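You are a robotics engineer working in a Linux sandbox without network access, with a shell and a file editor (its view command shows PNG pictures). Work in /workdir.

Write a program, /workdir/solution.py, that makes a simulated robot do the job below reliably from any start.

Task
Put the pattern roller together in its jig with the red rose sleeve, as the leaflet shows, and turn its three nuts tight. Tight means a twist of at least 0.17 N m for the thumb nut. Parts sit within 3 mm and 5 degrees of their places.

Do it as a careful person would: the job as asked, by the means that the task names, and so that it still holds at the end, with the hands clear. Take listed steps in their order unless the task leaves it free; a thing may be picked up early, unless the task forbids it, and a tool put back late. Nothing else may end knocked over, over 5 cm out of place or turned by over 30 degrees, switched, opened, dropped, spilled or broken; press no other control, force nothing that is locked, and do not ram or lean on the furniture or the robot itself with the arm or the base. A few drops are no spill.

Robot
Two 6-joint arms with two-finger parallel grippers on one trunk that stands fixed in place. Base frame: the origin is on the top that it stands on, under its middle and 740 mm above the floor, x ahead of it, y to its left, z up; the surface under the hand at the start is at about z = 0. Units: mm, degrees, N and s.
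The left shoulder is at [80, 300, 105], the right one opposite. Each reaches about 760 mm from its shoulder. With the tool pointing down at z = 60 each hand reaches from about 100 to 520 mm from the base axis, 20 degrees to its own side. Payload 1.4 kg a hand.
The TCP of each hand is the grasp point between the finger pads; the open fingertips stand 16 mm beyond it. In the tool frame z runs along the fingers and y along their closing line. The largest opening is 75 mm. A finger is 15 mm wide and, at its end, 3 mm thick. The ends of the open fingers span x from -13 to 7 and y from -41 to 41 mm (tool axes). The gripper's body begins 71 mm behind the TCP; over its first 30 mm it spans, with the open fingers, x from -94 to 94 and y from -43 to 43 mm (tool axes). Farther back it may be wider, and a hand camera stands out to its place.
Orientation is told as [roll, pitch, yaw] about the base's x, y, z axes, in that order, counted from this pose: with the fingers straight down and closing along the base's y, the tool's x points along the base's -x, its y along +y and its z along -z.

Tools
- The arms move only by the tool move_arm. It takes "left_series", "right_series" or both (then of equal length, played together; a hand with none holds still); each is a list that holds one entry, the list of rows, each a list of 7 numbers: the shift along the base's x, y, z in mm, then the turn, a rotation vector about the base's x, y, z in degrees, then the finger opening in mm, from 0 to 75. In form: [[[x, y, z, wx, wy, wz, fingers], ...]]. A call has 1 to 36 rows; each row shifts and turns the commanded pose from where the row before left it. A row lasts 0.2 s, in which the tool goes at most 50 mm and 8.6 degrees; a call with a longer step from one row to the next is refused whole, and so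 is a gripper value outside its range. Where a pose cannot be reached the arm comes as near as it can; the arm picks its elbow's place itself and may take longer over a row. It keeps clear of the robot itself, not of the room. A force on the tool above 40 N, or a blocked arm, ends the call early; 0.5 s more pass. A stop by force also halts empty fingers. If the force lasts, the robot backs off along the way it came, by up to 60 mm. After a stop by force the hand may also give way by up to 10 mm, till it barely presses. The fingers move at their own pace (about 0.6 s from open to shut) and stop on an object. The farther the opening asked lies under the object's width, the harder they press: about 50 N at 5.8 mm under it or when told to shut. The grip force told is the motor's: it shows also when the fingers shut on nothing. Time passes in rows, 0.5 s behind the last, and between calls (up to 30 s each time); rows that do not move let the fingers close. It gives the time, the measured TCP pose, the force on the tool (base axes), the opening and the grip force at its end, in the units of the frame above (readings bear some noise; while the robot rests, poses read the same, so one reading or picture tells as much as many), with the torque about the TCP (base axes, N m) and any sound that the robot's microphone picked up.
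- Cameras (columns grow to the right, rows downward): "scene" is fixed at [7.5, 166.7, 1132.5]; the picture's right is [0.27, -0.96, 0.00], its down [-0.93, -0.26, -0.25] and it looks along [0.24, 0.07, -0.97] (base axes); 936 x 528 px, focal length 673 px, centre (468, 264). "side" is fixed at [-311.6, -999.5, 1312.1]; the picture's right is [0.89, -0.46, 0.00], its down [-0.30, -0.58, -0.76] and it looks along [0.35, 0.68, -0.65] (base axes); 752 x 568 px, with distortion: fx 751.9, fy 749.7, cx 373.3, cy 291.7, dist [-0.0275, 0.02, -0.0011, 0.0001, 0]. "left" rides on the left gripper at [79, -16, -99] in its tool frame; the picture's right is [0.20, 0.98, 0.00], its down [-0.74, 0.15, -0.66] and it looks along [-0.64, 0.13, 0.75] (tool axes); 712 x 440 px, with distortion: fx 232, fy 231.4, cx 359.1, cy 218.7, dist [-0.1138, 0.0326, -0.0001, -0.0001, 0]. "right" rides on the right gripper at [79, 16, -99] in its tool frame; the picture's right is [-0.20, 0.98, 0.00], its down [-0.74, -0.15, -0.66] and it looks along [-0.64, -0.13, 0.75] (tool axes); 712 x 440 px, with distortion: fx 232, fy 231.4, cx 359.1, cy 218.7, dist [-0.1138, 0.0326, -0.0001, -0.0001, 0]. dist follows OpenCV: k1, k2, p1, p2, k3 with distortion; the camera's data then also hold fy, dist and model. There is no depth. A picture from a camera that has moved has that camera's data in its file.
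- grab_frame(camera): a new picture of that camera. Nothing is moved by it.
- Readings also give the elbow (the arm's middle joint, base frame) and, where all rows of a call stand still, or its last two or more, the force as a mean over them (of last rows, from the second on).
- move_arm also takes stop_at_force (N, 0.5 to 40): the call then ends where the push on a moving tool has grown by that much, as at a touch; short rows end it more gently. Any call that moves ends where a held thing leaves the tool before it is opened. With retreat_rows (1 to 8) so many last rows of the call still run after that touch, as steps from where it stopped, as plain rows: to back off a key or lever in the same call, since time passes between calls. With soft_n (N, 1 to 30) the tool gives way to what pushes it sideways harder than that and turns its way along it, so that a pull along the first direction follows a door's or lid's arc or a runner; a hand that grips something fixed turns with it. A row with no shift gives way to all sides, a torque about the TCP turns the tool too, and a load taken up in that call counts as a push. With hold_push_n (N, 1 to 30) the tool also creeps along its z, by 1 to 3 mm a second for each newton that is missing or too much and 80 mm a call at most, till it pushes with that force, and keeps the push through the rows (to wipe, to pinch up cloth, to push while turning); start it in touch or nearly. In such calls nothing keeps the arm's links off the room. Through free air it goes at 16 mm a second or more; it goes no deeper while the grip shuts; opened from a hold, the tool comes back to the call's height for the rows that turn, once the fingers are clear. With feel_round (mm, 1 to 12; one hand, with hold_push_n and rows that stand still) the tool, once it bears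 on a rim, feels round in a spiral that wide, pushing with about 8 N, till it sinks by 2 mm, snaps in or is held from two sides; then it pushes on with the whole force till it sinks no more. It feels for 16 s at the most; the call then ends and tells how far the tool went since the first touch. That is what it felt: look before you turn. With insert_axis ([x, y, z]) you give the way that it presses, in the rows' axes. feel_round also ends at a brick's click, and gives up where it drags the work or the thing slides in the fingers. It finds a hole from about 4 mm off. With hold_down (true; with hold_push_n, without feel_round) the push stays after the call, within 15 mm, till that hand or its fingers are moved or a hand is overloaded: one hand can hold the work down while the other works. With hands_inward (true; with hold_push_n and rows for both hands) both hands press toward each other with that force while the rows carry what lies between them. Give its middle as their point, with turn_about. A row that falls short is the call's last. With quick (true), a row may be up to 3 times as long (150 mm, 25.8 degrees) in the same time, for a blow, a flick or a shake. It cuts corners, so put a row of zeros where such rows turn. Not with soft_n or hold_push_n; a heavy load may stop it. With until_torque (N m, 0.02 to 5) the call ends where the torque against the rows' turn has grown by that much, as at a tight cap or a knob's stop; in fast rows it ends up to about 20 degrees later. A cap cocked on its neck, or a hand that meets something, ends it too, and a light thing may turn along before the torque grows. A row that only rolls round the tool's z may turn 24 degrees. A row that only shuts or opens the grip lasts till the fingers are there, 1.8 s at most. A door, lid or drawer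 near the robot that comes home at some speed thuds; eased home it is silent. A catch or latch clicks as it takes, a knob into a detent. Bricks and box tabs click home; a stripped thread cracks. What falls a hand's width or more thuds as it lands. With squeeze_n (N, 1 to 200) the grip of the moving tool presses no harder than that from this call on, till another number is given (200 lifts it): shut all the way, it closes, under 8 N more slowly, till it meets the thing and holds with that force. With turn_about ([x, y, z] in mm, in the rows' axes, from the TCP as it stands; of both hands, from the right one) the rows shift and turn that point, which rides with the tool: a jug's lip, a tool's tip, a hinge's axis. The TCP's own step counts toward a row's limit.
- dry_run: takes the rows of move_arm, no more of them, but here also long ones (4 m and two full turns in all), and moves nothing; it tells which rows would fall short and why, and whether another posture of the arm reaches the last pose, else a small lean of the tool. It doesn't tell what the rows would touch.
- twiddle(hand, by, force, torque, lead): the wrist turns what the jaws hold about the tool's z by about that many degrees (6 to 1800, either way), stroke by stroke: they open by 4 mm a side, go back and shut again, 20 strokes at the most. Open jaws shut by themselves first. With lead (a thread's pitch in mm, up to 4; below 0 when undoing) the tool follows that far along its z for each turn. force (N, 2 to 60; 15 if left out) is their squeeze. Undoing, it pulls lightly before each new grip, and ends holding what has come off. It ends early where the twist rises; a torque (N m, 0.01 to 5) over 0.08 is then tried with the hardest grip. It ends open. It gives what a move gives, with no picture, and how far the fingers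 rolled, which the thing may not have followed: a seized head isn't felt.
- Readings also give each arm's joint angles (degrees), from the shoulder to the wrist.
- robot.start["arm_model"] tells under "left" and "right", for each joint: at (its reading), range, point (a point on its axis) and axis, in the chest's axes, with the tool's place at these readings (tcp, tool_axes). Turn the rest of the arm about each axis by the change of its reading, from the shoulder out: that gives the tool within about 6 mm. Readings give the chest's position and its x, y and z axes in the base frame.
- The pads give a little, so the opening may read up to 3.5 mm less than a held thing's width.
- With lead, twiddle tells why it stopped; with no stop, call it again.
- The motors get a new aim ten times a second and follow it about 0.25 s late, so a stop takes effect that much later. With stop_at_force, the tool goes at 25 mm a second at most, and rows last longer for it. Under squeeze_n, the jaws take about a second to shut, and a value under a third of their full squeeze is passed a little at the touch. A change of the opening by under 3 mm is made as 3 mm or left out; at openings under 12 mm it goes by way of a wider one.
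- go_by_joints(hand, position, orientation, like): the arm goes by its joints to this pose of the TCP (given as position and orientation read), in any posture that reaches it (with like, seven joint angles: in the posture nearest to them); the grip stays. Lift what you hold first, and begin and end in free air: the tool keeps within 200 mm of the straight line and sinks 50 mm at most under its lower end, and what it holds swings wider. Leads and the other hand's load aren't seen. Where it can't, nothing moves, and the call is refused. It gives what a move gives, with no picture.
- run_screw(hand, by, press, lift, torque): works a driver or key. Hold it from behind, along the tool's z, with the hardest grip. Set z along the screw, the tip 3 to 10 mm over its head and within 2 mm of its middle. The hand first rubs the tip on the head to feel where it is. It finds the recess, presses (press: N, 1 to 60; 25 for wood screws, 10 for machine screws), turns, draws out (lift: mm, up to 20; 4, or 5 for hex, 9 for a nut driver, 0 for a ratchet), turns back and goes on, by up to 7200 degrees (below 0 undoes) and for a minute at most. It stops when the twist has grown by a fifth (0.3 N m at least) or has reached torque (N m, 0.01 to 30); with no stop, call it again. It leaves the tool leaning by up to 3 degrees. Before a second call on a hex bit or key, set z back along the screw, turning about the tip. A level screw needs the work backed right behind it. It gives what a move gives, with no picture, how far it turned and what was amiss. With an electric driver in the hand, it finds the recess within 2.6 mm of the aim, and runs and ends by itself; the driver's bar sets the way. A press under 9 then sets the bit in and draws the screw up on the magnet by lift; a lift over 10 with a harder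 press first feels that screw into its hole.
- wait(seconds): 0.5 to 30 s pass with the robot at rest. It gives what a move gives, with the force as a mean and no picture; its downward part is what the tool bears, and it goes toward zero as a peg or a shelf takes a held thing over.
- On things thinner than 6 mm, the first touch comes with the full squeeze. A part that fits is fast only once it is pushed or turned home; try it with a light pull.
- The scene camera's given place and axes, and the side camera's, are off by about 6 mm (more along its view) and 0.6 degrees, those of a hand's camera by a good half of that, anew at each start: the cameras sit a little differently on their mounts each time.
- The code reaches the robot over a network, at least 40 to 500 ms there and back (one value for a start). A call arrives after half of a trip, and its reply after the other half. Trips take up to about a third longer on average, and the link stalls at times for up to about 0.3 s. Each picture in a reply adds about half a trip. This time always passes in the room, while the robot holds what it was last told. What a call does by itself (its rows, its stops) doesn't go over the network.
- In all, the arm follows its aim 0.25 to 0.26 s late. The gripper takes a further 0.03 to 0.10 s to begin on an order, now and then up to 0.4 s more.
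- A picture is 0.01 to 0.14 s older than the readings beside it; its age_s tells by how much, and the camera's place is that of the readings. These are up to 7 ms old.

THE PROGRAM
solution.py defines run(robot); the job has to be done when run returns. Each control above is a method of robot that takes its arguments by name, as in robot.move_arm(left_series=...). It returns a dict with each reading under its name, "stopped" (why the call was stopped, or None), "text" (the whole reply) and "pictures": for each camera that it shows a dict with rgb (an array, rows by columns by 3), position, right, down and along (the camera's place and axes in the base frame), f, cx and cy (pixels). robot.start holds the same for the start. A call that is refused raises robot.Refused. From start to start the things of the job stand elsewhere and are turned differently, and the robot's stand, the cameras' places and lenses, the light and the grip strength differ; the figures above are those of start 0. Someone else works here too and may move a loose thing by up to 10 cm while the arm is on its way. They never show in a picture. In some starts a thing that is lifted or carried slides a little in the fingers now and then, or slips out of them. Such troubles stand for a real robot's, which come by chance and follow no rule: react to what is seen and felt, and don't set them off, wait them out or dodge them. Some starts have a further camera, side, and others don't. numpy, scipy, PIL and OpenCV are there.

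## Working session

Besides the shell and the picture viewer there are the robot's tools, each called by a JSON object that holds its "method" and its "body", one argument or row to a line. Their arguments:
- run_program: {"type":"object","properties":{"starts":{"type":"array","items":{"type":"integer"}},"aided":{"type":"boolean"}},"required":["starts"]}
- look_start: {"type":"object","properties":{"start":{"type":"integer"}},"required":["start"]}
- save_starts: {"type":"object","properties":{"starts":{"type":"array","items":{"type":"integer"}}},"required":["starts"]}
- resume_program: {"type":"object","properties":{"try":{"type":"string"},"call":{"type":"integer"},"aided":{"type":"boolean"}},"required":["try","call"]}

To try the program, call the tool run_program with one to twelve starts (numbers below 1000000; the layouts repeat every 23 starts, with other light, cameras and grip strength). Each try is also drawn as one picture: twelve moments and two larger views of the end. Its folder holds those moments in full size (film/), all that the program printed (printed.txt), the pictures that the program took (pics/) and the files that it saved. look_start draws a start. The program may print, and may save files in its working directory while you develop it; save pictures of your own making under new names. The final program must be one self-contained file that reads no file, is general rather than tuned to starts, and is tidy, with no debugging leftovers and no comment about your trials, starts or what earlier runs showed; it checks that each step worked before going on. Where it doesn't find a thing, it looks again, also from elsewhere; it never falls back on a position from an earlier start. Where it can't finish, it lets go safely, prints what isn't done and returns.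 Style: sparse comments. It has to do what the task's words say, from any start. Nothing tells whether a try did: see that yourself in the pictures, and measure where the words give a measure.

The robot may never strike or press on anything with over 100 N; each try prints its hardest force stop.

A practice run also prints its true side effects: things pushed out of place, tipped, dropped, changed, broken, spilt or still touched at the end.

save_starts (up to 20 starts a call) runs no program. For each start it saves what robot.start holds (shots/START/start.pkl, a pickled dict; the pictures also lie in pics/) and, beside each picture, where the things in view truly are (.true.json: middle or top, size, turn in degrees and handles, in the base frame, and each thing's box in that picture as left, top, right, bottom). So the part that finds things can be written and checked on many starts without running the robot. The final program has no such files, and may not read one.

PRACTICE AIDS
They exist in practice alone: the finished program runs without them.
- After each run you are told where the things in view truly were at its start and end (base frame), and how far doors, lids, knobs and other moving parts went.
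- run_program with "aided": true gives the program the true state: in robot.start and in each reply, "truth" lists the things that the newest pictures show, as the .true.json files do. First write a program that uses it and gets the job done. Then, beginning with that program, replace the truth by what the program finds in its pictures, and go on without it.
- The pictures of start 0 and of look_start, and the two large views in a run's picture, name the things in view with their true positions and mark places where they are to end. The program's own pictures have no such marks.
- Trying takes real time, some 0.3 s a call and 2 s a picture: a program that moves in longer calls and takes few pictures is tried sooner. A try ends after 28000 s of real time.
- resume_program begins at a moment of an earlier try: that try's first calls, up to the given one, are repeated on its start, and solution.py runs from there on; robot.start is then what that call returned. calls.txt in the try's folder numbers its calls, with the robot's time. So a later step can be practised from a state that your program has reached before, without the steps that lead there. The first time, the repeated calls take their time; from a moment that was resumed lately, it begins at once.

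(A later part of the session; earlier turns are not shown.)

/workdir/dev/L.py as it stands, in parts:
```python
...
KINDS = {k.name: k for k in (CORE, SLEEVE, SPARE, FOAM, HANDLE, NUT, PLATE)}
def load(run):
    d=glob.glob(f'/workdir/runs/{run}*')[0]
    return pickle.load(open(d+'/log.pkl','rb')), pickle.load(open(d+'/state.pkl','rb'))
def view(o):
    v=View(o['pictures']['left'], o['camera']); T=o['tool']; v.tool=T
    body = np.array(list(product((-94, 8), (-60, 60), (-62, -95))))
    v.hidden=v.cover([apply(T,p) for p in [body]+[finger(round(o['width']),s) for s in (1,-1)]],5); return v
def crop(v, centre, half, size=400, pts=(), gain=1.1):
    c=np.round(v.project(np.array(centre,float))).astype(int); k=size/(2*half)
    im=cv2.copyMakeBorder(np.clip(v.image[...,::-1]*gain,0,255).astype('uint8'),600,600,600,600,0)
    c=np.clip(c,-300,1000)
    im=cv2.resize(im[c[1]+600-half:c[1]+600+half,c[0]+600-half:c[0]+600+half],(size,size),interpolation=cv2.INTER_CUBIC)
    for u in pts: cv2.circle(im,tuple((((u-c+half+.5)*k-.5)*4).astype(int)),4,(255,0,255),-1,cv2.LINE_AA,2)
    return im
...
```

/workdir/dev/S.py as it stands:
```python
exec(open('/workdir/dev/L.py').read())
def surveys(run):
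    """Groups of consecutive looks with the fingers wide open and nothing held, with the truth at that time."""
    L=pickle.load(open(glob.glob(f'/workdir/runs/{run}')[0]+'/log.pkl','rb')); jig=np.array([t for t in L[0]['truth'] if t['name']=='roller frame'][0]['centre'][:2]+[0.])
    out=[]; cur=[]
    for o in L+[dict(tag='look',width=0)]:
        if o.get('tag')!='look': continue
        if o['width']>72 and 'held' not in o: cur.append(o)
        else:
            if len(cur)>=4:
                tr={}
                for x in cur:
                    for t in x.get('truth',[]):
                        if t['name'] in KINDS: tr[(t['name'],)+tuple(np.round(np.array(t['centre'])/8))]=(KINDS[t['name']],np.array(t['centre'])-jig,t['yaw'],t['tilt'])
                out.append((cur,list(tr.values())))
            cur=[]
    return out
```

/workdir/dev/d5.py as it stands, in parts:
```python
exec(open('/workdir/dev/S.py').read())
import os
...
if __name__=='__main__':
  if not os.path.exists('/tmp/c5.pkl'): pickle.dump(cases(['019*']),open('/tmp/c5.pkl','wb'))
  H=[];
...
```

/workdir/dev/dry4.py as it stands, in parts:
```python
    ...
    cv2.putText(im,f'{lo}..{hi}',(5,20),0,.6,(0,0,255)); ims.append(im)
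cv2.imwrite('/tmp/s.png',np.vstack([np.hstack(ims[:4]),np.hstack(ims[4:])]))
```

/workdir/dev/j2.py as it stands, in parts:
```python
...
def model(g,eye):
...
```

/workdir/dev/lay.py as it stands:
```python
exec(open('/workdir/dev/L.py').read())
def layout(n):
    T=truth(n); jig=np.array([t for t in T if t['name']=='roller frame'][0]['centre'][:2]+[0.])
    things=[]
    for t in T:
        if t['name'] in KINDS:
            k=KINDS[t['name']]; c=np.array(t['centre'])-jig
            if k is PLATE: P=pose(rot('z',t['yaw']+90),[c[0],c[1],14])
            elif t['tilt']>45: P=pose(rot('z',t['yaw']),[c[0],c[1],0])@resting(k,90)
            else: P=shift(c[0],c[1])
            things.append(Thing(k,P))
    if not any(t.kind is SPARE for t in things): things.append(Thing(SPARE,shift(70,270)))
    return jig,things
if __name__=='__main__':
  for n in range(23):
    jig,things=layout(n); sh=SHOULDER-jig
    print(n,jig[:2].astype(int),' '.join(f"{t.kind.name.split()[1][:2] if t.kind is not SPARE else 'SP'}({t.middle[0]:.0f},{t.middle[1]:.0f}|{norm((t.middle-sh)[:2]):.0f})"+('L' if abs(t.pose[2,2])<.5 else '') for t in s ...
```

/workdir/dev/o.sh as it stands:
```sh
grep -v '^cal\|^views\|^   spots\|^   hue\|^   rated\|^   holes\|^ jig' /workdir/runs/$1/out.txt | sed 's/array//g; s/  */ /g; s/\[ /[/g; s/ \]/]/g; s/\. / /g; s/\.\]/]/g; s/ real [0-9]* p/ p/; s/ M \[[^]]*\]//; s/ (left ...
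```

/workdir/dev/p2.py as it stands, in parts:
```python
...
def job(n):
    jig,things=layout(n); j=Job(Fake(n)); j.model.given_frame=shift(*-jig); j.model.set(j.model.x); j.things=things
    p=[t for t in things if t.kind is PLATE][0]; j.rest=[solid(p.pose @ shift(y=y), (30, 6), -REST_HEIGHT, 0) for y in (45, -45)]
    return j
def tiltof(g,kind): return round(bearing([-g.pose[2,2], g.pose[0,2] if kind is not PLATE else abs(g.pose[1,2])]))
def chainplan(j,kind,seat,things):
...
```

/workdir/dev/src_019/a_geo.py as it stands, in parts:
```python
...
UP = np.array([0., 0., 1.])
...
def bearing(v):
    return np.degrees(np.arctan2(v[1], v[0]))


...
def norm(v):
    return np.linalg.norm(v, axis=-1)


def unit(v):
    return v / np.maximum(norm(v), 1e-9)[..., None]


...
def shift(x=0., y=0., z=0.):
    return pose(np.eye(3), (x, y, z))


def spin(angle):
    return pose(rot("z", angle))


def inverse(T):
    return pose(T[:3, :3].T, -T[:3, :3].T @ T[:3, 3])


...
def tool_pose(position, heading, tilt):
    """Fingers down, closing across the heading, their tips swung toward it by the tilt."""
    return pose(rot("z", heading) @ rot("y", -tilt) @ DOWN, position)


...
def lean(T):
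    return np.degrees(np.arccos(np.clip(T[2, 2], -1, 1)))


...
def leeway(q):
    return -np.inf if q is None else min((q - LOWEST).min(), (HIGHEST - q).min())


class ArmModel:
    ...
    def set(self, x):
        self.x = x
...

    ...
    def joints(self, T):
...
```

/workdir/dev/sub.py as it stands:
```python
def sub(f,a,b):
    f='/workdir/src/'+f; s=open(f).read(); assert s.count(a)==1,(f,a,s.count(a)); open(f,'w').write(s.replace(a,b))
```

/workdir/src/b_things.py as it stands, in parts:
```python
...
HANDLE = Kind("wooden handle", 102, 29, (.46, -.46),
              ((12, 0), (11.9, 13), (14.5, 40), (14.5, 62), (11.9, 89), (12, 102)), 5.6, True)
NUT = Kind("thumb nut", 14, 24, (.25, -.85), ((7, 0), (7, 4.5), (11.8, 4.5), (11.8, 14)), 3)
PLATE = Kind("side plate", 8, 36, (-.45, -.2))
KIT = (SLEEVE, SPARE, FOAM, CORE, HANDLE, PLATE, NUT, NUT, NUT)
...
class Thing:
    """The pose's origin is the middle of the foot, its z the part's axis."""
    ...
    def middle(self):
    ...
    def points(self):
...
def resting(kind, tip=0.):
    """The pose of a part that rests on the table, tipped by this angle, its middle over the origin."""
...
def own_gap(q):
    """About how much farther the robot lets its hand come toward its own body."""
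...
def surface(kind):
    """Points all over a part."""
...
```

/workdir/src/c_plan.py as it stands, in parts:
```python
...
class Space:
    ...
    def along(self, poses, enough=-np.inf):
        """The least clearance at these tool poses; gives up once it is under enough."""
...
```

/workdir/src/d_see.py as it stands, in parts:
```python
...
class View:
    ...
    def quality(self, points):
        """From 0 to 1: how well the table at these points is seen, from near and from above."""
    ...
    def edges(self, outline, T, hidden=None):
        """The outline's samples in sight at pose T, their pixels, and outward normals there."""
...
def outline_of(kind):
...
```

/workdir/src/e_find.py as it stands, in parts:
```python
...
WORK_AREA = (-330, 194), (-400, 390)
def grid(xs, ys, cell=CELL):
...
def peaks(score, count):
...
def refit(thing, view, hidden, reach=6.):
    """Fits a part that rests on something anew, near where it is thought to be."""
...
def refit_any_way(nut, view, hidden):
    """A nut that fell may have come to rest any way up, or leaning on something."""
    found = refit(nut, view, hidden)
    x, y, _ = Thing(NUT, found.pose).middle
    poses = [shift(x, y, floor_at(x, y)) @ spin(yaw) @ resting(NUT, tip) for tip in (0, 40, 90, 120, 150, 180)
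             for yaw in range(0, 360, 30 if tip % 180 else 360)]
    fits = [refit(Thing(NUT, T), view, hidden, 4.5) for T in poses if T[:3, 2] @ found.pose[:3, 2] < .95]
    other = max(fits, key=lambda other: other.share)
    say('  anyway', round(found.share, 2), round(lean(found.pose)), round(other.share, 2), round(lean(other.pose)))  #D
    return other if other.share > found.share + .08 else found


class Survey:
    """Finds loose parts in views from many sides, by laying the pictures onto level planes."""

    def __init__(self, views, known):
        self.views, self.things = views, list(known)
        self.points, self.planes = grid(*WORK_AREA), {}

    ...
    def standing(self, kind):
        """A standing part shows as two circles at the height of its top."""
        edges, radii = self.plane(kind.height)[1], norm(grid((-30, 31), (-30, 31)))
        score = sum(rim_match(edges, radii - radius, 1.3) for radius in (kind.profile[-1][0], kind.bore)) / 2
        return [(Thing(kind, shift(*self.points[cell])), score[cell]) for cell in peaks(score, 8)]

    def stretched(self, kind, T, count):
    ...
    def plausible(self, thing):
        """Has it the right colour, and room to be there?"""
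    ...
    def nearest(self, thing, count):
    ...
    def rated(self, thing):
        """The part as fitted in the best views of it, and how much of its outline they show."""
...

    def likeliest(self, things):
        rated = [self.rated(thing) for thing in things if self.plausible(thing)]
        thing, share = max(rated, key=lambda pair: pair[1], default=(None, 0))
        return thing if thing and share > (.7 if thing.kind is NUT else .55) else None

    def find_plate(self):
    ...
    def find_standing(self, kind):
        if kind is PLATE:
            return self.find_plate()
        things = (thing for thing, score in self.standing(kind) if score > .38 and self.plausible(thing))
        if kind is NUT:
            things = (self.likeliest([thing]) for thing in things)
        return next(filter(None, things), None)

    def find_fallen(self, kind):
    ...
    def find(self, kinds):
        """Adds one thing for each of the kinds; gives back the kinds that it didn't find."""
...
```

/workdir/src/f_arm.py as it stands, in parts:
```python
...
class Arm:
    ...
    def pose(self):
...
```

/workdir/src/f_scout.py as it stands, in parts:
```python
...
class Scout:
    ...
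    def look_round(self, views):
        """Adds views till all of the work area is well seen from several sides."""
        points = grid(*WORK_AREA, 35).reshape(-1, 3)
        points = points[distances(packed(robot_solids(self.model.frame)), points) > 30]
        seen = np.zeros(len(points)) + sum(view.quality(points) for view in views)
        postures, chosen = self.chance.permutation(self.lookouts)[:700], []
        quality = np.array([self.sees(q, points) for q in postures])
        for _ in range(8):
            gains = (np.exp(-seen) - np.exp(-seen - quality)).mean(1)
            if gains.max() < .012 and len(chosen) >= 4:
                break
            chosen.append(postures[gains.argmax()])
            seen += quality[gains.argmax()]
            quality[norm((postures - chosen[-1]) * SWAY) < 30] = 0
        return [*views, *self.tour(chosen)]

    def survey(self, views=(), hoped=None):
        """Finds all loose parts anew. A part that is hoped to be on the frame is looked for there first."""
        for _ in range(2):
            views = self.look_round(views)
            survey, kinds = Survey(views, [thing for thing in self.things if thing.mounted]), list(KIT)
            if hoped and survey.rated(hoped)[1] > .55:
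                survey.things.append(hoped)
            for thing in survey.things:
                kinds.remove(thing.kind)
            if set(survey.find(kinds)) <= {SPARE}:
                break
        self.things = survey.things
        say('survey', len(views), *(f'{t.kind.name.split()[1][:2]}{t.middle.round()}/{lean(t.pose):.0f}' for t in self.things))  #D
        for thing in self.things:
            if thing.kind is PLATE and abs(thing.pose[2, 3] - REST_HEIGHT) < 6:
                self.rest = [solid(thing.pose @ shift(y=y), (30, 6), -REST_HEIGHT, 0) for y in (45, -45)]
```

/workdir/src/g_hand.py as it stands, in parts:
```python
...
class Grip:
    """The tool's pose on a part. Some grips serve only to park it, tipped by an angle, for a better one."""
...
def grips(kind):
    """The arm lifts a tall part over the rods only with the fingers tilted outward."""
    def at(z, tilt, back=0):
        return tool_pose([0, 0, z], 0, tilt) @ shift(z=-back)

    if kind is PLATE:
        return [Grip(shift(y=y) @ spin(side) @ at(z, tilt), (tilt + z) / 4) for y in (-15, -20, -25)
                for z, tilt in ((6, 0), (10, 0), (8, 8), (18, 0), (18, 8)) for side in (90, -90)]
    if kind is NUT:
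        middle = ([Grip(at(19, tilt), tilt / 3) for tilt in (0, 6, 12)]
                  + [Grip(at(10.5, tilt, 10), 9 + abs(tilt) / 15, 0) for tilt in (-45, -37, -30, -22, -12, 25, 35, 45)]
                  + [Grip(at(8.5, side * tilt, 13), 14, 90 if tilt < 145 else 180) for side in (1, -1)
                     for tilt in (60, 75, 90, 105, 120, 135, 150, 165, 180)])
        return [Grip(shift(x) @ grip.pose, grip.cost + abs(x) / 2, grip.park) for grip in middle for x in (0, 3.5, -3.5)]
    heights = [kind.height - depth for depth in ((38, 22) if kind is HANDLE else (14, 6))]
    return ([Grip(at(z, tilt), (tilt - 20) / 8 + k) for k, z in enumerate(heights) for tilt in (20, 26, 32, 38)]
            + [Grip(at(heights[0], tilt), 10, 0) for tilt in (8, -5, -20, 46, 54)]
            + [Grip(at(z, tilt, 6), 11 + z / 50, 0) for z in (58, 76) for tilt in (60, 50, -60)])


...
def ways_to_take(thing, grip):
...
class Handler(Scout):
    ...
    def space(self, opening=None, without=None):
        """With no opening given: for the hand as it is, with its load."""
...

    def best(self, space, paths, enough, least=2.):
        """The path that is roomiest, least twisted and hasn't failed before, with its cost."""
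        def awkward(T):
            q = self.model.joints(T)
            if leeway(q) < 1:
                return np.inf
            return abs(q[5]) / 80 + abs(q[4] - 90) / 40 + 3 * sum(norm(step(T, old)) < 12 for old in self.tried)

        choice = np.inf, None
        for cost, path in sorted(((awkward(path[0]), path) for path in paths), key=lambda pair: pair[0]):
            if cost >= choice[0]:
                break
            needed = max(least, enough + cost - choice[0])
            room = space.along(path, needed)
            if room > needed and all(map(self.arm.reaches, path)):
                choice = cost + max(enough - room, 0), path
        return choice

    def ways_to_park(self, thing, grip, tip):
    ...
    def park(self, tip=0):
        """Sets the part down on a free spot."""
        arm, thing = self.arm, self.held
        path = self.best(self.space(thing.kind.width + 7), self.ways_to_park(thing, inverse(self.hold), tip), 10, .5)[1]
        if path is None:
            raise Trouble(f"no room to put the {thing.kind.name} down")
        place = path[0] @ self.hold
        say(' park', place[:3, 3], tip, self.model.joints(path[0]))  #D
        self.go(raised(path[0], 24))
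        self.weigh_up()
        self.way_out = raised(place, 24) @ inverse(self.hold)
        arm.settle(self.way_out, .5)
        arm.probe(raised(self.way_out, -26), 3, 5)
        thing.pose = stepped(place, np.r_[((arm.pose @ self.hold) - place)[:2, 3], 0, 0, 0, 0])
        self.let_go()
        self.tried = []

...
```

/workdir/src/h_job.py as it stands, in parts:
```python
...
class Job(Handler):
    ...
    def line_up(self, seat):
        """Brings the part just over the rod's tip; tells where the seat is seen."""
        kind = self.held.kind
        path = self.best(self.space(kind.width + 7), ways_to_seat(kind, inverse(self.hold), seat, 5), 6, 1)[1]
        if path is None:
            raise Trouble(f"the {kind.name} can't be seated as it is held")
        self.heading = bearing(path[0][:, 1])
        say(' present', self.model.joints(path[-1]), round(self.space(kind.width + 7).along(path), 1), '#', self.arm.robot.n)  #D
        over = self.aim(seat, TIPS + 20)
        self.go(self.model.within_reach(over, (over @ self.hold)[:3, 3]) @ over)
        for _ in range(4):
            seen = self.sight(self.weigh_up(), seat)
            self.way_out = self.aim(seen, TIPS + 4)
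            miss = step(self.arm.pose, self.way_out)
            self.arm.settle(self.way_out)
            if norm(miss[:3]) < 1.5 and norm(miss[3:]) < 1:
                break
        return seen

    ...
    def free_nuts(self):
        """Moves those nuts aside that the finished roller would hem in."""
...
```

```bash
cd /workdir; cat > /tmp/a.py <<'E'
exec(open('/workdir/dev/S.py').read())
say=lambda *a:0
d,jig,o=[c for c in pickle.load(open('/tmp/c5.pkl','rb')) if c[2]['n']==570 and '28' in c[0]][0]
v=view(o); ims=[]; c=np.array([183,-51,12.])
for r in (7,7.5,8):
  object.__setattr__(NUT,'profile',((r,0),(r,4.5),(11.8,4.5),(11.8,14))); surface.cache_clear()
  fs=[refit(Thing(NUT,shift(183,-51)@spin(yaw)@resting(NUT,tip)),v,v.hidden,4.5) for yaw in range(0,360,15) for tip in (140,150)]
  f=max(fs,key=lambda f:f.share); print(r,f.share,f.count,lean(f.pose),bearing(f.pose[:,2]),Thing(NUT,f.pose).middle)
  ims.append(crop(v,c,28,400,v.edges(outline_of(NUT),f.pose)[1]))
cv2.imwrite('/tmp/s.png',np.hstack(ims))
E
python3 /tmp/a.py
```

```text
7 0.680327868852459 83 140.60241837720528 -74.87217432993158 [186.91 -48.67  13.28]
7.5 0.76 95 140.87884452079146 14.64550206518868 [186.2  -50.    13.15]
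8 0.7952755905511811 101 149.6506686915011 13.176986335662361 [186.1  -50.55  12.42]
```

View /tmp/s.png

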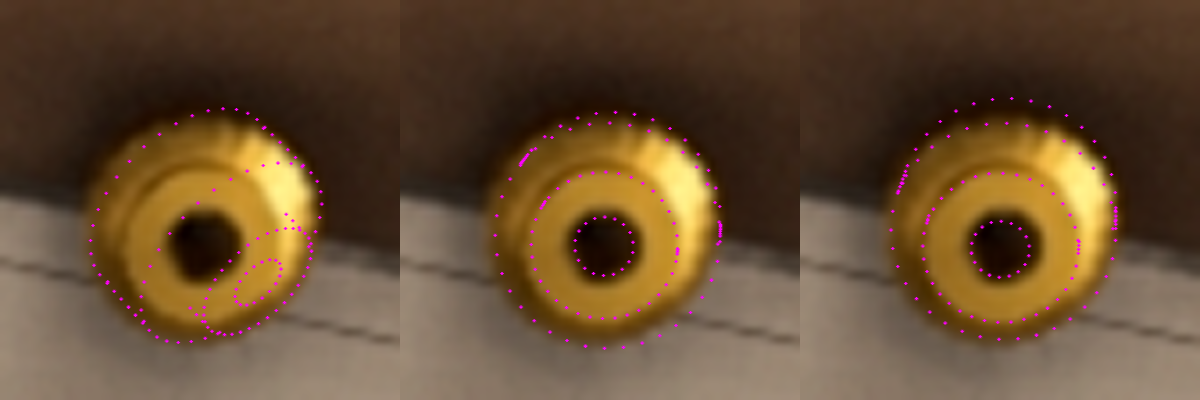

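```bash
cd /workdir; python3 - <<'E'
import sys; sys.path.insert(0,'/workdir/dev')
from sub import sub
sub('b_things.py','((7, 0), (7, 4.5), (11.8, 4.5), (11.8, 14)), 3)','((7.8, 0), (7.8, 4.5), (11.8, 4.5), (11.8, 14)), 3.3)')
E
python3 dev/d5.py | awk '{print $3,$4,$5,$6,$7,$8,$9,$10,$11,$12,$13,$14,$15,$16,$17,$18,$19,$20,$21}'; sh dev/o.sh 019_start28 200 | grep 'survey\|TROUB' | head -5; cat > /tmp/a.py <<'E'
exec(open('/workdir/dev/S.py').read())
log=[]; say=lambda *a: log.append(' '.join(map(str,a)))
S=surveys('019_start28')
for cur,tr in S[:2]:
  known=[Thing(KINDS[n],T,True) for n,T,m in cur[0]['things'] if m]; kinds=list(KIT)
  for t in known: kinds.remove(t.kind)
  cur=[o for o in cur if o['n']>4]
  s=Survey([view(o) for o in cur],known); log.clear(); s.find(kinds); print(len(cur),[l for l in log if 'handle' in l]); print([(t.middle[:2].round(),sc.round(2)) for t,sc in Survey(s.views,known).standing(HANDLE)])
  c=np.array([-279,-232,100.]); print([v.quality(c).round(2) for v in s.views])
E
python3 /tmp/a.py | sed 's/array//g; s/np.float..//g'
```

```text
0 [0.94 0.52 0.67 0.66] [ 0.05 -0.54 0.08]          
0 [0.89 0.54 0.62 0.6 ] [-0.06 -1.69 -0.13]          
0 [0.89 0.49 0.6 0.57] [-0.56 1.18 0.09]           
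0 [0.88 0.49 0.62 0.62] [-0.15 1.67 -0.04]           
0 [0.85 0.46 0.61 0.59] [-0.52 1.39 0.06]           
0 [1. 0.54 0.59 0.61] [1.74 1.52 0.11]           
0 [0.91 0.53 0.57 0.62] [ 1.36 0.65 -0.11]          
0 [0.92 0.61 0.68 0.68] [ 0.48 0.45 -0.07]          
147 [0.69 0.52 0.77 0.78] [-11.29 -1.05 10.16]           
0 [0.89 0.5 0.62 0.64] [2.58 0.43 0.41]           
0 [0.87 0.59 0.64 0.72] [-1.23 1.55 0.18]           
0 [0.92 0.45 0.65 0.57] [ 2.35 -1.12 0.41]          
0 [0.91 0.49 0.65 0.64] [-0.88 1.92 -0.05]           
0 [0.91 0.47 0.65 0.67] [ 1.25 -0.01 -0.17]          
0 [0.89 0.49 0.61 0.61] [ 1.86 0.31 -0.07]          
0 [0.93 0.48 0.56 0.54] [-0.29 2.12 -0.23]           
0 [1. 0.63 0.58 0.63] [-0.72 -1.04 -0.22]           
0 [0.81 0.55 0.62 0.66] [ 0.23 -0.31 -0.37]          
0.74 0.86 -0.66 0.1 0.97 151.42] [ 1.11 0.91 0.43 0.98 0.04 10.37] [0.72 0.81 0.95 0.97]  
survey 15 sl[-174 358 48]/0 sl[70 268 48]/0 ro[-224 98 50]/0 co[80 44 50]/0 ha[-280 -230 51]/0 pl[96 -181 17]/0 nu[96 -38 7]/0 nu[-8 -210 7]/0 nu[141 -15 7]/0
TROUBLE the rose sleeve is not where it was # 73 t 112.0 T[-181 301 48] 2 0
survey 8 co[0 67 67]/0 sl[-180 300 48]/0 sl[72 268 48]/0 ro[-224 98 50]/0 ha[70 -26 51]/0 pl[95 -181 18]/0 nu[-8 -208 7]/0 nu[94 -36 7]/0 nu[140 -14 7]/0
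TROUBLE the wooden handle is not where it was # 186 t 248.0 T[-279 -232 51] 115 0
survey 8 co[0 67 67]/0 sl[0 67 68]/0 ro[0 16 67]/0 sl[72 268 48]/0 ha[-282 -230 51]/0 pl[94 -182 18]/0 nu[96 -37 7]/0 nu[-8 -209 7]/0 nu[141 -16 7]/0
15 ['   hue wooden handle [-280. -230.   51.] [0.01, 0.06]']
[(([-280., -230.]), (0.52)), (([-224.,   98.]), (0.47)), (([80., 44.]), (0.45)), (([122., -32.]), (0.32)), (([ 60., 266.]), (0.28)), (([-178.,  348.]), (0.26)), (([ 192., -166.]), (0.24)), (([-260., -242.]), (0.22))]
[(0.0), (0.0), (0.0), (0.0), (0.0), (0.0), (0.0), (0.0), (0.0), (0.07), (0.0), (0.0), (0.19), (0.0), (1.0)]
8 ['   hue wooden handle [ 168. -174.   51.] [-0.21, 0.11]', '   hue wooden handle [ 168. -106.   51.] [-0.18, 0.11]', '   hue wooden handle [168. -64.  51.] [-0.16, 0.12]', '   hue wooden handle [ 70. -26.  51.] [-0.15, 0.08]']
[(([ 168., -174.]), (0.55)), (([-224.,   98.]), (0.5)), (([ 168., -106.]), (0.48)), (([168., -64.]), (0.46)), (([ 70., -26.]), (0.45)), (([-280., -230.]), (0.44)), (([ 98., -62.]), (0.4)), (([  -6., -198.]), (0.34))]
[(0.0), (0.0), (0.44), (0.0), (0.0), (0.0), (0.0), (0.0)]
```

```bash
cd /workdir; cat > dev/d6.py <<'E'
exec(open('/workdir/dev/S.py').read())
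say=lambda *a:0
sets=[]
for d in sorted(glob.glob('/workdir/runs/017*')):
  V0,things,S=survey(d); sets+=[(d[-7:],V0,[],things),(d[-7:],V0[10:]+V0[3:9:3],[],things)]
for run in ('019_start28','019_start38'):
  for cur,tr in surveys(run)[1:3]:
    sets.append((run,[view(o) for o in cur[:12]],[Thing(KINDS[n],T,True) for n,T,m in cur[0]['things'] if m],tr+[(SPARE,np.array([70,270,48.]),0,0)]))
T=[];F=[]
for name,V,known,tr in sets:
    s=Survey(V,known)
    for kind in (SLEEVE,SPARE,FOAM,CORE,HANDLE):
      if any(k.kind is kind for k in known): continue
      true=None
      for t,sc in s.standing(kind):
        if sc>.25 and s.plausible(t):
            f,sh=s.rated(t); ok=any(x[0] is kind and norm(x[1]-t.middle)<7 for x in tr); (T if ok else F).append((round(float(sc),2),round(float(sh),2),kind.name.split()[1],len(s.nearest(t,5))))
            if ok: true=t
      if true: s.things.append(true)
      else: print('none',name,len(V),kind.name)
print(len(T),sorted(T,key=lambda x:x[1])[:14]); print(sorted(T)[:8]); print(len(F),sorted(F,key=lambda x:-x[1])[:14]); print(sorted(F)[::-1][:8])
E
timeout 500 python3 dev/d6.py
```

```text
none start16 7 rose sleeve
none _start2 16 wooden handle
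none _start2 8 wooden handle
none 019_start38 8 wooden core
128 [(0.69, 0.7, 'sleeve', 3), (0.66, 0.74, 'sleeve', 5), (0.73, 0.75, 'sleeve', 5), (0.59, 0.75, 'roller', 2), (0.71, 0.76, 'sleeve', 5), (0.71, 0.77, 'sleeve', 5), (0.62, 0.78, 'sleeve', 3), (0.66, 0.78, 'sleeve', 4), (0.74, 0.78, 'roller', 4), (0.49, 0.79, 'handle', 2), (0.56, 0.79, 'core', 2), (0.76, 0.79, 'roller', 5), (0.68, 0.8, 'sleeve', 5), (0.72, 0.81, 'roller', 5)]
[(0.3, 0.85, 'roller', 3), (0.32, 0.92, 'handle', 1), (0.42, 0.84, 'handle', 5), (0.44, 0.99, 'handle', 5), (0.46, 0.87, 'handle', 1), (0.48, 0.89, 'handle', 3), (0.48, 0.98, 'handle', 4), (0.49, 0.79, 'handle', 2)]
97 [(0.39, 0.52, 'roller', 5), (0.36, 0.49, 'roller', 4), (0.27, 0.48, 'handle', 2), (0.38, 0.47, 'roller', 5), (0.26, 0.46, 'handle', 2), (0.4, 0.45, 'roller', 5), (0.29, 0.44, 'roller', 3), (0.28, 0.43, 'handle', 5), (0.34, 0.43, 'roller', 3), (0.28, 0.42, 'roller', 4), (0.35, 0.42, 'roller', 5), (0.26, 0.41, 'core', 2), (0.31, 0.41, 'handle', 1), (0.34, 0.41, 'roller', 4)]
[(0.5, 0.14, 'handle', 2), (0.45, 0.28, 'handle', 3), (0.45, 0.28, 'handle', 2), (0.43, 0.23, 'core', 2), (0.42, 0.33, 'roller', 5), (0.42, 0.21, 'core', 1), (0.4, 0.45, 'roller', 5), (0.4, 0.38, 'handle', 3)]
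```

```bash
cd /workdir; cat > /tmp/e.py <<'E'
import sys; sys.path.insert(0,'/workdir/dev')
from sub import sub
sub('e_find.py','''    def __init__(self, views, known):
        self.views, self.things = views, list(known)
''','''    def __init__(self, views, earlier):
        self.views, self.earlier = views, earlier
        self.things = [thing for thing in earlier if thing.mounted]
''')
sub('e_find.py','''        return [(Thing(kind, shift(*self.points[cell])), score[cell]) for cell in peaks(score, 8)]
''','''        return [Thing(kind, shift(*self.points[cell])) for cell in peaks(score, 8) if score[cell] > .25]
''')
sub('e_find.py','''    def likeliest(self, things):
        rated = [self.rated(thing) for thing in things if self.plausible(thing)]
        thing, share = max(rated, key=lambda pair: pair[1], default=(None, 0))
        return thing if thing and share > (.7 if thing.kind is NUT else .55) else None
''','''    def likeliest(self, things):
        rated = [self.rated(thing) for thing in things if self.plausible(thing)]
        thing, share = max(rated, key=lambda pair: pair[1], default=(None, 0))
        return thing if thing and share > (.75 if thing.kind is NUT else .58) else None
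''')
sub('e_find.py','''        things = (thing for thing, score in self.standing(kind) if score > .38 and self.plausible(thing))
        if kind is NUT:
            things = (self.likeliest([thing]) for thing in things)
        return next(filter(None, things), None)
''','''        return self.likeliest(self.standing(kind) + [thing for thing in self.earlier if thing.kind is kind
                                                     and not thing.mounted and thing.points[:, 2].min() < BED])
''')
sub('f_scout.py','Survey(views, [thing for thing in self.things if thing.mounted]), list(KIT)','Survey(views, self.things), list(KIT)')
sub('f_scout.py','''        points = grid(*WORK_AREA, 35).reshape(-1, 3)
''','''        points = np.vstack([grid(*WORK_AREA, 40).reshape(-1, 3) + z * UP for z in (0, 90)])
''')
sub('e_find.py','(0, 40, 90, 120, 150, 180)','(0, 40, 90, 125, 150, 180)')
E
python3 /tmp/e.py; cat > dev/p3.py <<'E'
exec(open('/workdir/dev/p2.py').read().split("if __name__=='__main__':")[0])
for n in map(int,sys.argv[2:]):
    j=job(n); out=[]; t0=time.time(); rng=np.random.default_rng(n+100*int(sys.argv[1])); x=j.model.x.copy(); x[:6]=rng.normal(0,1.8,6); j.model.set(x); asked=set()
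    def reaches(T):
        q=j.model.joints(shift(*3 * unit((j.model.shoulder - T[:3, 3]) * [1, 1, 0])) @ T)
        if q is None or own_gap(q)>10: return True
        asked.add(tuple(q.round())); return own_gap(q)>1
    j.arm.reaches=reaches
    for kind,seat,_ in STEPS:
        if kind is not NUT:
            def take(t,g,w,path): out.append(f"[early t{tiltof(g,NUT)} {j.space(w).along(path):.0f}]"); j.held=t; j.hold=inverse(g.pose)
            def park(tip): j.held.pose=j.best(j.space(31),j.ways_to_park(j.held,inverse(j.hold),tip),10,.5)[1][0]@j.hold; j.held=None
            j.take,j.park=take,park; j.free_nuts()
        t,o=chainplan(j,kind,seat,[t for t in j.things if t.kind is kind and not t.mounted]); out.append(o)
        t.pose,t.mounted=seat,True
    print(n,' | '.join(out),'dry',len(asked),'cpu',round(time.time()-t0),flush=True)
E
export OMP_NUM_THREADS=1 OPENBLAS_NUM_THREADS=1; (timeout 500 python3 dev/p3.py 1 2 3 7 13 14 16 19 22 0 1 21 > /tmp/p1.txt 2>&1 &); timeout 500 python3 dev/p3.py 1 4 5 6 8 9 10 11 12 15 17 18 20 > /tmp/p2.txt 2>&1; sleep 45; cat /tmp/p1.txt /tmp/p2.txt | sed 's/\[ */[/g'
```

```text
2 t20h86:8/7 | t20h81:8/9 | t26h86:8/6 | t-60h79:7P[-195  125] t20h64:8/13 | t0h6:8/7 | t6h19:7/8 | t6h19:7/8 | t-30h19:4P[-195  125] t6h19:7/8 dry 90 cpu 39
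3 t20h86:8/7 | t20h81:8/9 | t26h86:8/6 | t20h64:8/13 | t0h6:8/7 | t6h19:7/8 | t6h19:7/8 | t-12h20:8P[-195  125] t6h19:7/8 dry 13 cpu 13
7 t20h86:8/13 | t20h81:8/13 | t20h86:8/6 | t20h64:8/13 | t0h6:8/7 | t0h19:8/8 | t0h19:8/8 | t-12h20:8P[-220  100] t0h19:8/8 dry 42 cpu 10
13 t20h86:8/11 | t26h81:8/8 | t26h94:8/6 | t20h64:8/13 | t0h6:8/7 | t6h19:7/8 | t6h19n:3/8 | t-12h20:8P[-145 -200] t6h19:7/8 dry 41 cpu 13
14 t20h86:8/7 | t26h81:8/7 | t26h86:8/6 | t20h64:8/13 | t0h6:8/7 | t0h19:8/8 | t0h19:8/9 | t-12h20n:4P[-220  150] t0h19:8/8 dry 1 cpu 12
16 t20h86:8/10 | t20h81:8/12 | t26h86:8/6 | t20h64:8/13 | t0h6:8/7 | t6h19:7/8 | t6h19:7/8 | !!! dry 12 cpu 32
19 t20h86:8/7 | t20h81:8/9 | t26h86:8/6 | t20h64:8/13 | t0h6:8/7 | t0h19:8/8 | t0h19:8/9 | t0h19:8/9 dry 17 cpu 2
4 t20h86:8/7 | t20h81:8/9 | t26h86:8/6 | t20h64:8/13 | t0h6:8/7 | t0h19:8/8 | t0h19:8/8 | t0h19:8/9 dry 5 cpu 2
5 t20h86:8/7 | t46h81:8P[-95 225] t20h81:8/9 | t26h86:8/6 | t20h64:8/13 | t0h6:8/7 | t0h19:8/8 | t0h19:8/9 | t0h19:8/8 dry 1 cpu 2
6 t20h86:8/11 | t20h81:8/7 | t26h86:8/7 | t20h64:8/13 | t0h6:7/8 | t0h19:8/8 | t0h19:8/8 | t0h19:8/8 dry 1 cpu 2
8 t20h86:8/7 | t20h81:8/9 | t38h86:8/7 | t20h64:8/13 | t0h6:8/7 | t6h19:7/8 | t6h19:7/8 | t35h19:5P[-70 225] t6h19:7/8 dry 37 cpu 24
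9 t20h86:8/11 | t26h81:8/8 | t26h86:8/7 | t20h64:8/13 | t0h6:7/8 | t6h19:7/8 | t6h19:7/8 | t6h19:7/8 dry 2 cpu 10
10 t20h86:8/11 | t20h81:8/7 | t26h86:8/7 | t20h64:8/13 | t0h6:7/8 | t0h19:8/9 | t0h19:8/8 | t-22h20:6P[-145 -200] t0h19:8/8 dry 2 cpu 15
11 t20h86:8/11 | t20h81:8/7 | t26h86:8/7 | t20h64:8/13 | t0h6:7/8 | t0h19:8/8 | t0h19:8/8 | t0h19:8/8 dry 2 cpu 2
12 t20h86:8/7 | t20h81:7/9 | t26h86:8/6 | t20h64:8/13 | t0h6:8/7 | t0h19:8/9 | t0h19:8/8 | t0h19:7/9 dry 4 cpu 2
15 [early t0 5] | t20h86:8/7 | t32h81:8/7 | t26h86:8/6 | t20h64:8/13 | t0h6:7/8 | t0h19:8/8 | t0h19:8/8 | t0h19:8/9 dry 0 cpu 3
17 [early t0 4] | t20h86:8/7 | t20h81:8/9 | t26h86:8/6 | t20h64:8/13 | t0h6:8/7 | t0h19:8/8 | t0h19:8/9 | t0h19:8/9 dry 1 cpu 3
18 t20h86:8/7 | t20h81:8/9 | t32h86:8/7 | t20h64:8/13 | t0h6:8/7 | t6h19:7/8 | t6h19:7/8 | t6h19:7/8 dry 14 cpu 9
20 t20h86:8/11 | t20h81:8/7 | t26h86:8/7 | t20h64:8/13 | t0h6:7/8 | t0h19:8/9 | t0h19:8/8 | t-22h20:6P[-95 275] t0h19:8/8 dry 9 cpu 14
```

```bash
cd /workdir; cat /tmp/p1.txt | tail -4; cat > /tmp/a.py <<'E'
exec(open('/workdir/dev/p2.py').read().split("if __name__=='__main__':")[0])
n=int(sys.argv[1]); j=job(n); rng=np.random.default_rng(n+100); x=j.model.x.copy(); x[:6]=rng.normal(0,1.8,6); j.model.set(x)
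nut=min((t for t in j.things if t.kind is NUT),key=lambda t:norm(t.middle[:2]-[-62,-95])); print(nut.middle)
for name,things in (('bare',[nut]),('start',j.things),('late',[nut]+[Thing(k,T) for k,T,_ in STEPS if k is not NUT])):
  j.things=things; sp=j.space(32); res=[]
  for tilt in (-45,-30,-15,0,12,20,28,35,45,55):
    for z,back in ((10.5,10),(12,11)):
      for dx in (0,3.5,-3.5,6,-6):
        g=shift(dx)@tool_pose([0,0,z],0,tilt)@shift(z=-back)
        for p in ways_to_take(nut,g):
            if leeway(j.model.joints(p[0]))<1: continue
            a=sp.along(p[:1])
            if a>1: res.append((round(sp.along(p),1),round(a,1),tilt,z,dx,round(bearing(-p[0][:,0])),[round(own_gap(j.model.joints(T))) if j.model.joints(T) is not None else None for T in p]))
  print(name,len(res))
  for r in sorted(res,key=lambda r:-r[0])[:6]: print('  ',r)
E
python3 /tmp/a.py 16 | sed 's/np.float64//g'
```

```text
19 t20h86:8/7 | t20h81:8/9 | t26h86:8/6 | t20h64:8/13 | t0h6:8/7 | t0h19:8/8 | t0h19:8/9 | t0h19:8/9 dry 17 cpu 2
22 t20h86:8/7 | t20h81:8/9 | t26h86:8/6 | t20h64:8/13 | t0h6:8/7 | t0h19:8/8 | t-22h20:5P[-220  150] t0h19:8/9 | !!! dry 14 cpu 41
0 t20h86:8/7 | t20h81:8/9 | t32h86:8/7 | t20h64:8/13 | t0h6:7/8 | t0h19:8/8 | t0h19:8/9 | t0h19:8/8 dry 5 cpu 2
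1 t20h86:8/7 | t20h81:8/9 | t32h86:8/7 | t20h64:8/13 | t0h6:8/7 | t0h19:8/8 | t0h19:8/9 | t0h19:7/9 dry 4 cpu 2
[ -62. -101.    7.]
bare 122
   ((4.3), (4.3), 20, 12, -6, 0, [-2, 0, 3, 7])
   ((4.3), (4.3), 28, 12, -6, -10, [7, 4, 4, 6])
   ((4.2), (4.2), 35, 12, -6, -10, [6, 2, 1, -2])
   ((4.1), (4.1), 20, 12, -3.5, 5, [-2, 0, 3, 8])
   ((4.1), (4.1), 20, 12, -6, 15, [-3, -1, 3, 7])
   ((4.1), (4.1), 28, 12, -6, -15, [17, 15, 14, 16])
start 0
late 78
   ((4.2), (4.2), 35, 12, -6, -10, [6, 2, 1, -2])
   ((4.1), (4.1), 35, 10.5, -6, -10, [6, 3, 1, -1])
   ((4.1), (4.1), 45, 12, -6, -15, [-3, -2, 2, 7])
   ((3.8), (3.8), 35, 12, -6, -15, [8, 13, 11, 10])
   ((3.6), (3.6), 45, 10.5, -6, -15, [-2, -1, 2, 8])
   ((3.4), (3.4), -30, 12, 6, 160, [28, 23, 16, 11])
```

```bash
cd /workdir; cat > /tmp/e.py <<'E'
import sys; sys.path.insert(0,'/workdir/dev')
from sub import sub
s=open('/workdir/src/g_hand.py').read(); a=s.index('    if kind is NUT:\n        middle'); b=s.index('    heights = [kind.height')
sub('g_hand.py',s[a:b],'''    if kind is NUT:
        tilts = (-45, -37, -30, -22, -12, 20, 28, 35, 45)
        centred = ([Grip(at(19, tilt), tilt / 3) for tilt in (0, 6, 12)]
                   + [Grip(at(10.5, tilt, 10), 9 + abs(tilt) / 15, 0) for tilt in tilts]
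                   + [Grip(at(8.5, side * tilt, 13), 14, 90 if tilt < 145 else 180)
                      for tilt in range(60, 181, 15) for side in (1, -1)])
        return ([Grip(shift(x) @ grip.pose, grip.cost + abs(x) / 2, grip.park)
                 for grip in centred for x in (0, 3.5, -3.5)]
                + [Grip(shift(-5.5 * np.sign(tilt)) @ at(12, tilt, 11), 16, 0) for tilt in tilts])
''')
sub('g_hand.py','def best(self, space, paths, enough, least=2.):','def best(self, space, paths, enough):')
sub('g_hand.py','''            needed = max(least, enough + cost - choice[0])
            room = space.along(path, needed)
            if room > needed and all(map(self.arm.reaches, path)):
                choice = cost + max(enough - room, 0), path
''','''            needed = max(.3, enough + cost - choice[0])
            room = space.along(path, needed)
            cost += max(enough - room, 0) + 6 * max(3 - room, 0)
            if room > needed and cost < choice[0] and all(map(self.arm.reaches, path)):
                choice = cost, path
''')
sub('g_hand.py',', tip), 10, .5)[1]',', tip), 10)[1]')
sub('h_job.py','seat, 5), 6, 1)[1]','seat, 5), 6)[1]')
E
python3 /tmp/e.py; sed -i 's/,10,.5)/,10)/g' dev/p2.py dev/p3.py;  export OMP_NUM_THREADS=1 OPENBLAS_NUM_THREADS=1; (for s in 1 2 3; do timeout 170 python3 dev/p3.py $s 16 2 8; done > /tmp/p1.txt 2>&1 &); for s in 1 2 3; do timeout 170 python3 dev/p3.py $s 22 7 21 13; done > /tmp/p2.txt 2>&1; sleep 15; cat /tmp/p1.txt /tmp/p2.txt | sed 's/\[ */[/g'
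```

```text
16 t20h86:8/10 | t20h81:8/12 | t26h86:8/6 | t20h64:8/13 | t0h6:8/7 | t6h19:7/8 | t6h19:7/8 | t35h21n:3P[-195  200] t6h19:7/8 dry 103 cpu 45
2 t20h86:8/7 | t20h81:8/9 | t26h86:8/6 | t-60h79:7P[-195  125] t20h64:8/13 | t0h6:8/7 | t6h19:7/8 | t6h19:7/8 | t-37h21:8P[-195  125] t6h19:7/8 dry 113 cpu 29
8 t20h86:8/7 | t20h81:8/9 | t38h86:8/7 | t20h64:8/13 | t0h6:8/7 | t6h19:7/8 | t6h19:7/8 | t35h19:5P[-70 225] t6h19:7/8 dry 49 cpu 26
16 t20h86:8/10 | t20h81:8/12 | t20h86:8/6 | t20h64:8/13 | t0h6:8/7 | t0h19:8/8 | t0h19:8/8 | t28h19:4P[-195  200] t0h19:8/9 dry 69 cpu 18
2 t20h86:8/7 | t20h81:8/9 | t26h86:8/6 | !!! | t0h6:8/7 | t0h19:8/9 | t0h19:8/9 | !!! dry 11 cpu 34
8 t20h86:8/7 | t20h81:8/9 | t32h86:8/7 | t20h64:8/13 | t0h6:8/7 | t0h19:8/8 | t0h19:8/9 | t-22h20:4P[-195  200] t0h19:8/9 dry 121 cpu 24
16 t20h86:8/10 | t20h81:8/12 | t26h86:8/6 | t20h64:8/13 | t0h6:8/7 | t0h19:8/9 | t0h19:8/9 | t-30h22n:3P[-170   75] t0h19:8/8 dry 83 cpu 37
2 t20h86:8/7 | t20h81:8/9 | t26h86:8/6 | !!! | t0h6:8/7 | t0h19:8/8 | t0h19:8/9 | !!! dry 3 cpu 33
22 t20h86:8/7 | t20h81:8/9 | t26h86:8/6 | t20h64:8/13 | t0h6:8/7 | t0h19:8/8 | t-22h20:5P[-220  150] t0h19:8/9 | t28h22:4P[-220  150] t0h19:8/8 dry 63 cpu 55
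7 t20h86:8/13 | t20h81:8/13 | t20h86:8/6 | t20h64:8/13 | t0h6:8/7 | t0h19:8/8 | t0h19:8/8 | t-12h20:8P[-220  100] t0h19:8/8 dry 48 cpu 10
21 t20h86:8/11 | t20h81:8/7 | t26h86:8/7 | t20h64:8/13 | t0h6:7/8 | t6h19:7/8 | t6h19:7/8 | t6h19:7/8 dry 1 cpu 9
13 t20h86:8/11 | t26h81:8/8 | t26h94:8/6 | t20h64:8/13 | t0h6:8/7 | t6h19:7/8 | t-12h20:8P[-145 -200] t6h19:7/8 | t6h19n:3/8 dry 46 cpu 14
22 t20h86:8/7 | t20h81:8/9 | t26h86:8/6 | t20h64:8/13 | t0h6:8/7 | t6h19:7/8 | t-22h20:5P[-220  150] t6h19:7/8 | t35h21n:3P[-220  150] t6h19:7/8 dry 58 cpu 54
7 t20h86:8/13 | t20h81:8/13 | t26h86:8/6 | t20h64:8/13 | t0h6:8/7 | t0h19:8/8 | t0h19:8/8 | t-22h20:3P[-220  100] t0h19:8/8 dry 114 cpu 24
21 t20h86:8/11 | t20h81:8/9 | t26h86:8/7 | t20h64:8/13 | t0h6:7/8 | t0h19:8/9 | t0h19:8/8 | t0h19:8/9 dry 2 cpu 2
13 t20h86:8/11 | t20h81:8/7 | t20h86:8/6 | t20h64:8/13 | t0h6:7/8 | t0h19:8/8 | t0h19:8/8 | t0h19n:4/8 dry 5 cpu 5
22 t20h86:8/7 | t20h81:8/9 | t26h86:8/6 | t20h64:8/13 | t0h6:8/7 | t0h19:8/8 | t-22h20:6P[-220  150] t0h19:8/8 | t35h21n:3P[-120  250] t0h19:8/9 dry 66 cpu 51
7 t20h86:8/10 | t20h81:8/12 | t20h86:8/6 | t20h64:8/13 | t0h6:8/7 | t0h19:8/9 | t0h19:8/9 | t-12h20:8P[-195  150] t0h19:8/8 dry 33 cpu 9
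21 t20h86:8/11 | !!! | t26h94:8/6 | t20h64:8/13 | t0h6:7/8 | t6h19:7/8 | t6h19:7/8 | t6h19:7/8 dry 11 cpu 8
13 t20h86:8/11 | t20h81:8/7 | t20h86:8/6 | t20h64:8/13 | t0h6:7/8 | t0h19:8/8 | t0h19:8/8 | t0h19n:4/9 dry 7 cpu 6
```

```bash
cd /workdir; cat > /tmp/a.py <<'E'
exec(open('/workdir/dev/p2.py').read().split("if __name__=='__main__':")[0])
def setup(n,seed):
    j=job(n); rng=np.random.default_rng(n+100*seed); x=j.model.x.copy(); x[:6]=rng.normal(0,1.8,6); j.model.set(x); print(n,seed,x[:6]); return j
def explore(j,thing,G,w,done,park=None):
  j.things=[t for t in j.things if t.kind not in [k for k,_,_ in STEPS[:done]]]+[Thing(k,T,True) for k,T,_ in STEPS[:done]]; sp=j.space(w); res=[]
  for name,g in G:
    ps=[p for p in ways_to_take(thing,g) if leeway(j.model.joints(p[0]))>1]
    r=[(round(sp.along(p,0),1),name,round(bearing(-p[0][:,0])),round(np.degrees(np.arcsin(-p[0][2,0]))),[round(own_gap(j.model.joints(T))) if j.model.joints(T) is not None else None for T in p]) for p in ps]
    if r: res.append(max(r,key=lambda r:r[0]))
  for r in sorted(res,key=lambda r:-r[0])[:7]:
    print('  ',r, '' if park is None else j.best(j.space(thing.kind.width+7,thing),j.ways_to_park(thing,dict(G)[r[1]],0),6)[0])
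at=lambda z,tilt,back=0: tool_pose([0,0,z],0,tilt)@shift(z=-back)
for seed in (2,3):
  j=setup(2,seed); h=[t for t in j.things if t.kind is HANDLE][0]; print(h.middle,bearing(h.pose[:,2]))
  explore(j,h,[((z,t,b),at(z,t,b)) for z in (50,58,76,90) for t in (45,50,55,60,70,90,-45,-50,-60,-70) for b in (6,10)],45,3,1)
  nut=min((t for t in j.things if t.kind is NUT),key=lambda t:norm(t.middle[:2]-[-215,-31]))
  explore(j,nut,[((t,z,dx),shift(dx)@at(z,t,b)) for t in (-60,-52,-45,-37,-30) for z,b in ((10.5,10),(12,11)) for dx in (0,3.5,5.5)],32,5)
j=setup(21,3); s=[t for t in j.things if t.kind is SLEEVE][0]
explore(j,s,[((z,t,b),at(z,t,b)) for z in (58,70,81,89) for t in (-60,-50,-40,-30,-20,-5,8,20) for b in (0,6)],68,1,1)
E
python3 /tmp/a.py | sed 's/np.float64//g'
```

```text
2 2 [ 3.26 -1.31 -1.95 -0.72 -2.07  2.71]
[-106.  -270.    14.5] -19.0
   ((8.0), (76, -70, 6), -19, 20, [12, 25, 39, 51]) inf
   ((8.0), (76, -70, 10), -19, 20, [14, 26, 39, 51]) inf
   ((8.0), (90, -70, 6), -19, 20, [8, 21, 36, 47]) inf
   ((8.0), (90, -70, 10), -19, 20, [11, 23, 37, 46]) inf
   ((7.8), (58, -60, 10), -19, 30, [4, 12, 23, 35]) 1.7962460359285493
   ((7.4), (58, -70, 10), -19, 20, [23, 33, 46, 58]) inf
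   ((5.8), (58, -60, 6), -19, 30, [3, 12, 23, 36]) 1.739272307804163
   ((2.1), (-37, 12, 5.5), 15, -37, [-5, 1, 5, 10]) 
   ((1.4), (-37, 10.5, 5.5), 15, -37, [-6, 1, 6, 10]) 
   ((0.2), (-37, 12, 3.5), 15, -37, [-7, 0, 4, 9]) 
   ((-0.5), (-37, 10.5, 3.5), 15, -37, [-7, 0, 4, 9]) 
   ((-1.4), (-30, 12, 5.5), 15, -30, [-8, -5, -1, 1]) 
   ((-1.8), (-30, 10.5, 5.5), 15, -30, [-9, -5, -1, 2]) 
   ((-2.3), (-30, 12, 3.5), 15, -30, [-9, -6, -2, 0]) 
2 3 [-0.05 -1.18 -4.31 -0.36 -0.79  3.12]
[-106.  -270.    14.5] -19.0
   ((8.0), (76, -70, 6), -19, 20, [2, 15, 30, 44]) inf
   ((8.0), (76, -70, 10), -19, 20, [5, 17, 30, 43]) inf
   ((8.0), (90, -70, 10), -19, 20, [1, 14, 28, 39]) inf
   ((7.4), (58, -70, 10), -19, 20, [10, 22, 35, 49]) inf
   ((5.7), (90, -70, 6), -19, 20, [-1, 12, 27, 40]) inf
   ((5.0), (58, -70, 6), -19, 20, [9, 21, 34, 49]) inf
   ((0.3), (50, -70, 10), -19, 20, [14, 25, 38, 51]) inf
   ((-4.3), (-45, 12, 0), 0, -45, [-27, -17, -6, 1]) 
   ((-4.3), (-45, 12, 3.5), 0, -45, [-24, -13, -3, 4]) 
   ((-4.3), (-45, 12, 5.5), 0, -45, [-22, -11, -1, 5]) 
   ((-6.5), (-45, 10.5, 0), 0, -45, [-28, -17, -6, 2]) 
   ((-6.5), (-45, 10.5, 3.5), 0, -45, [-25, -14, -2, 5]) 
   ((-6.5), (-45, 10.5, 5.5), 0, -45, [-23, -12, 0, 6]) 
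   ((-9.2), (-37, 12, 5.5), 10, -37, [-16, -8, -1, 0]) 
21 3 [-1.2   0.76 -2.63 -2.68 -0.77 -0.24]
   ((8.0), (81, 8, 6), 10, 8, [2, 8, 8, 12]) 0.03198013539758748
   ((8.0), (89, 8, 0), 10, 8, [3, 9, 9, 13]) 0.03193347623022236
   ((8.0), (89, 8, 6), 10, 8, [5, 9, 9, 12]) 0.03198013539758748
   ((8.0), (89, 20, 6), 10, 20, [3, 7, 13, 15]) 0.022731058657274227
   ((7.6), (89, 20, 0), 10, 20, [1, 6, 12, 16]) 0.022676612604501892
   ((7.2), (81, 8, 0), 10, 8, [0, 7, 9, 13]) 0.03193347623022236
   ((6.0), (58, 8, 0), 20, 8, [-1, -1, 2, 6]) 0.03193347623022236
```

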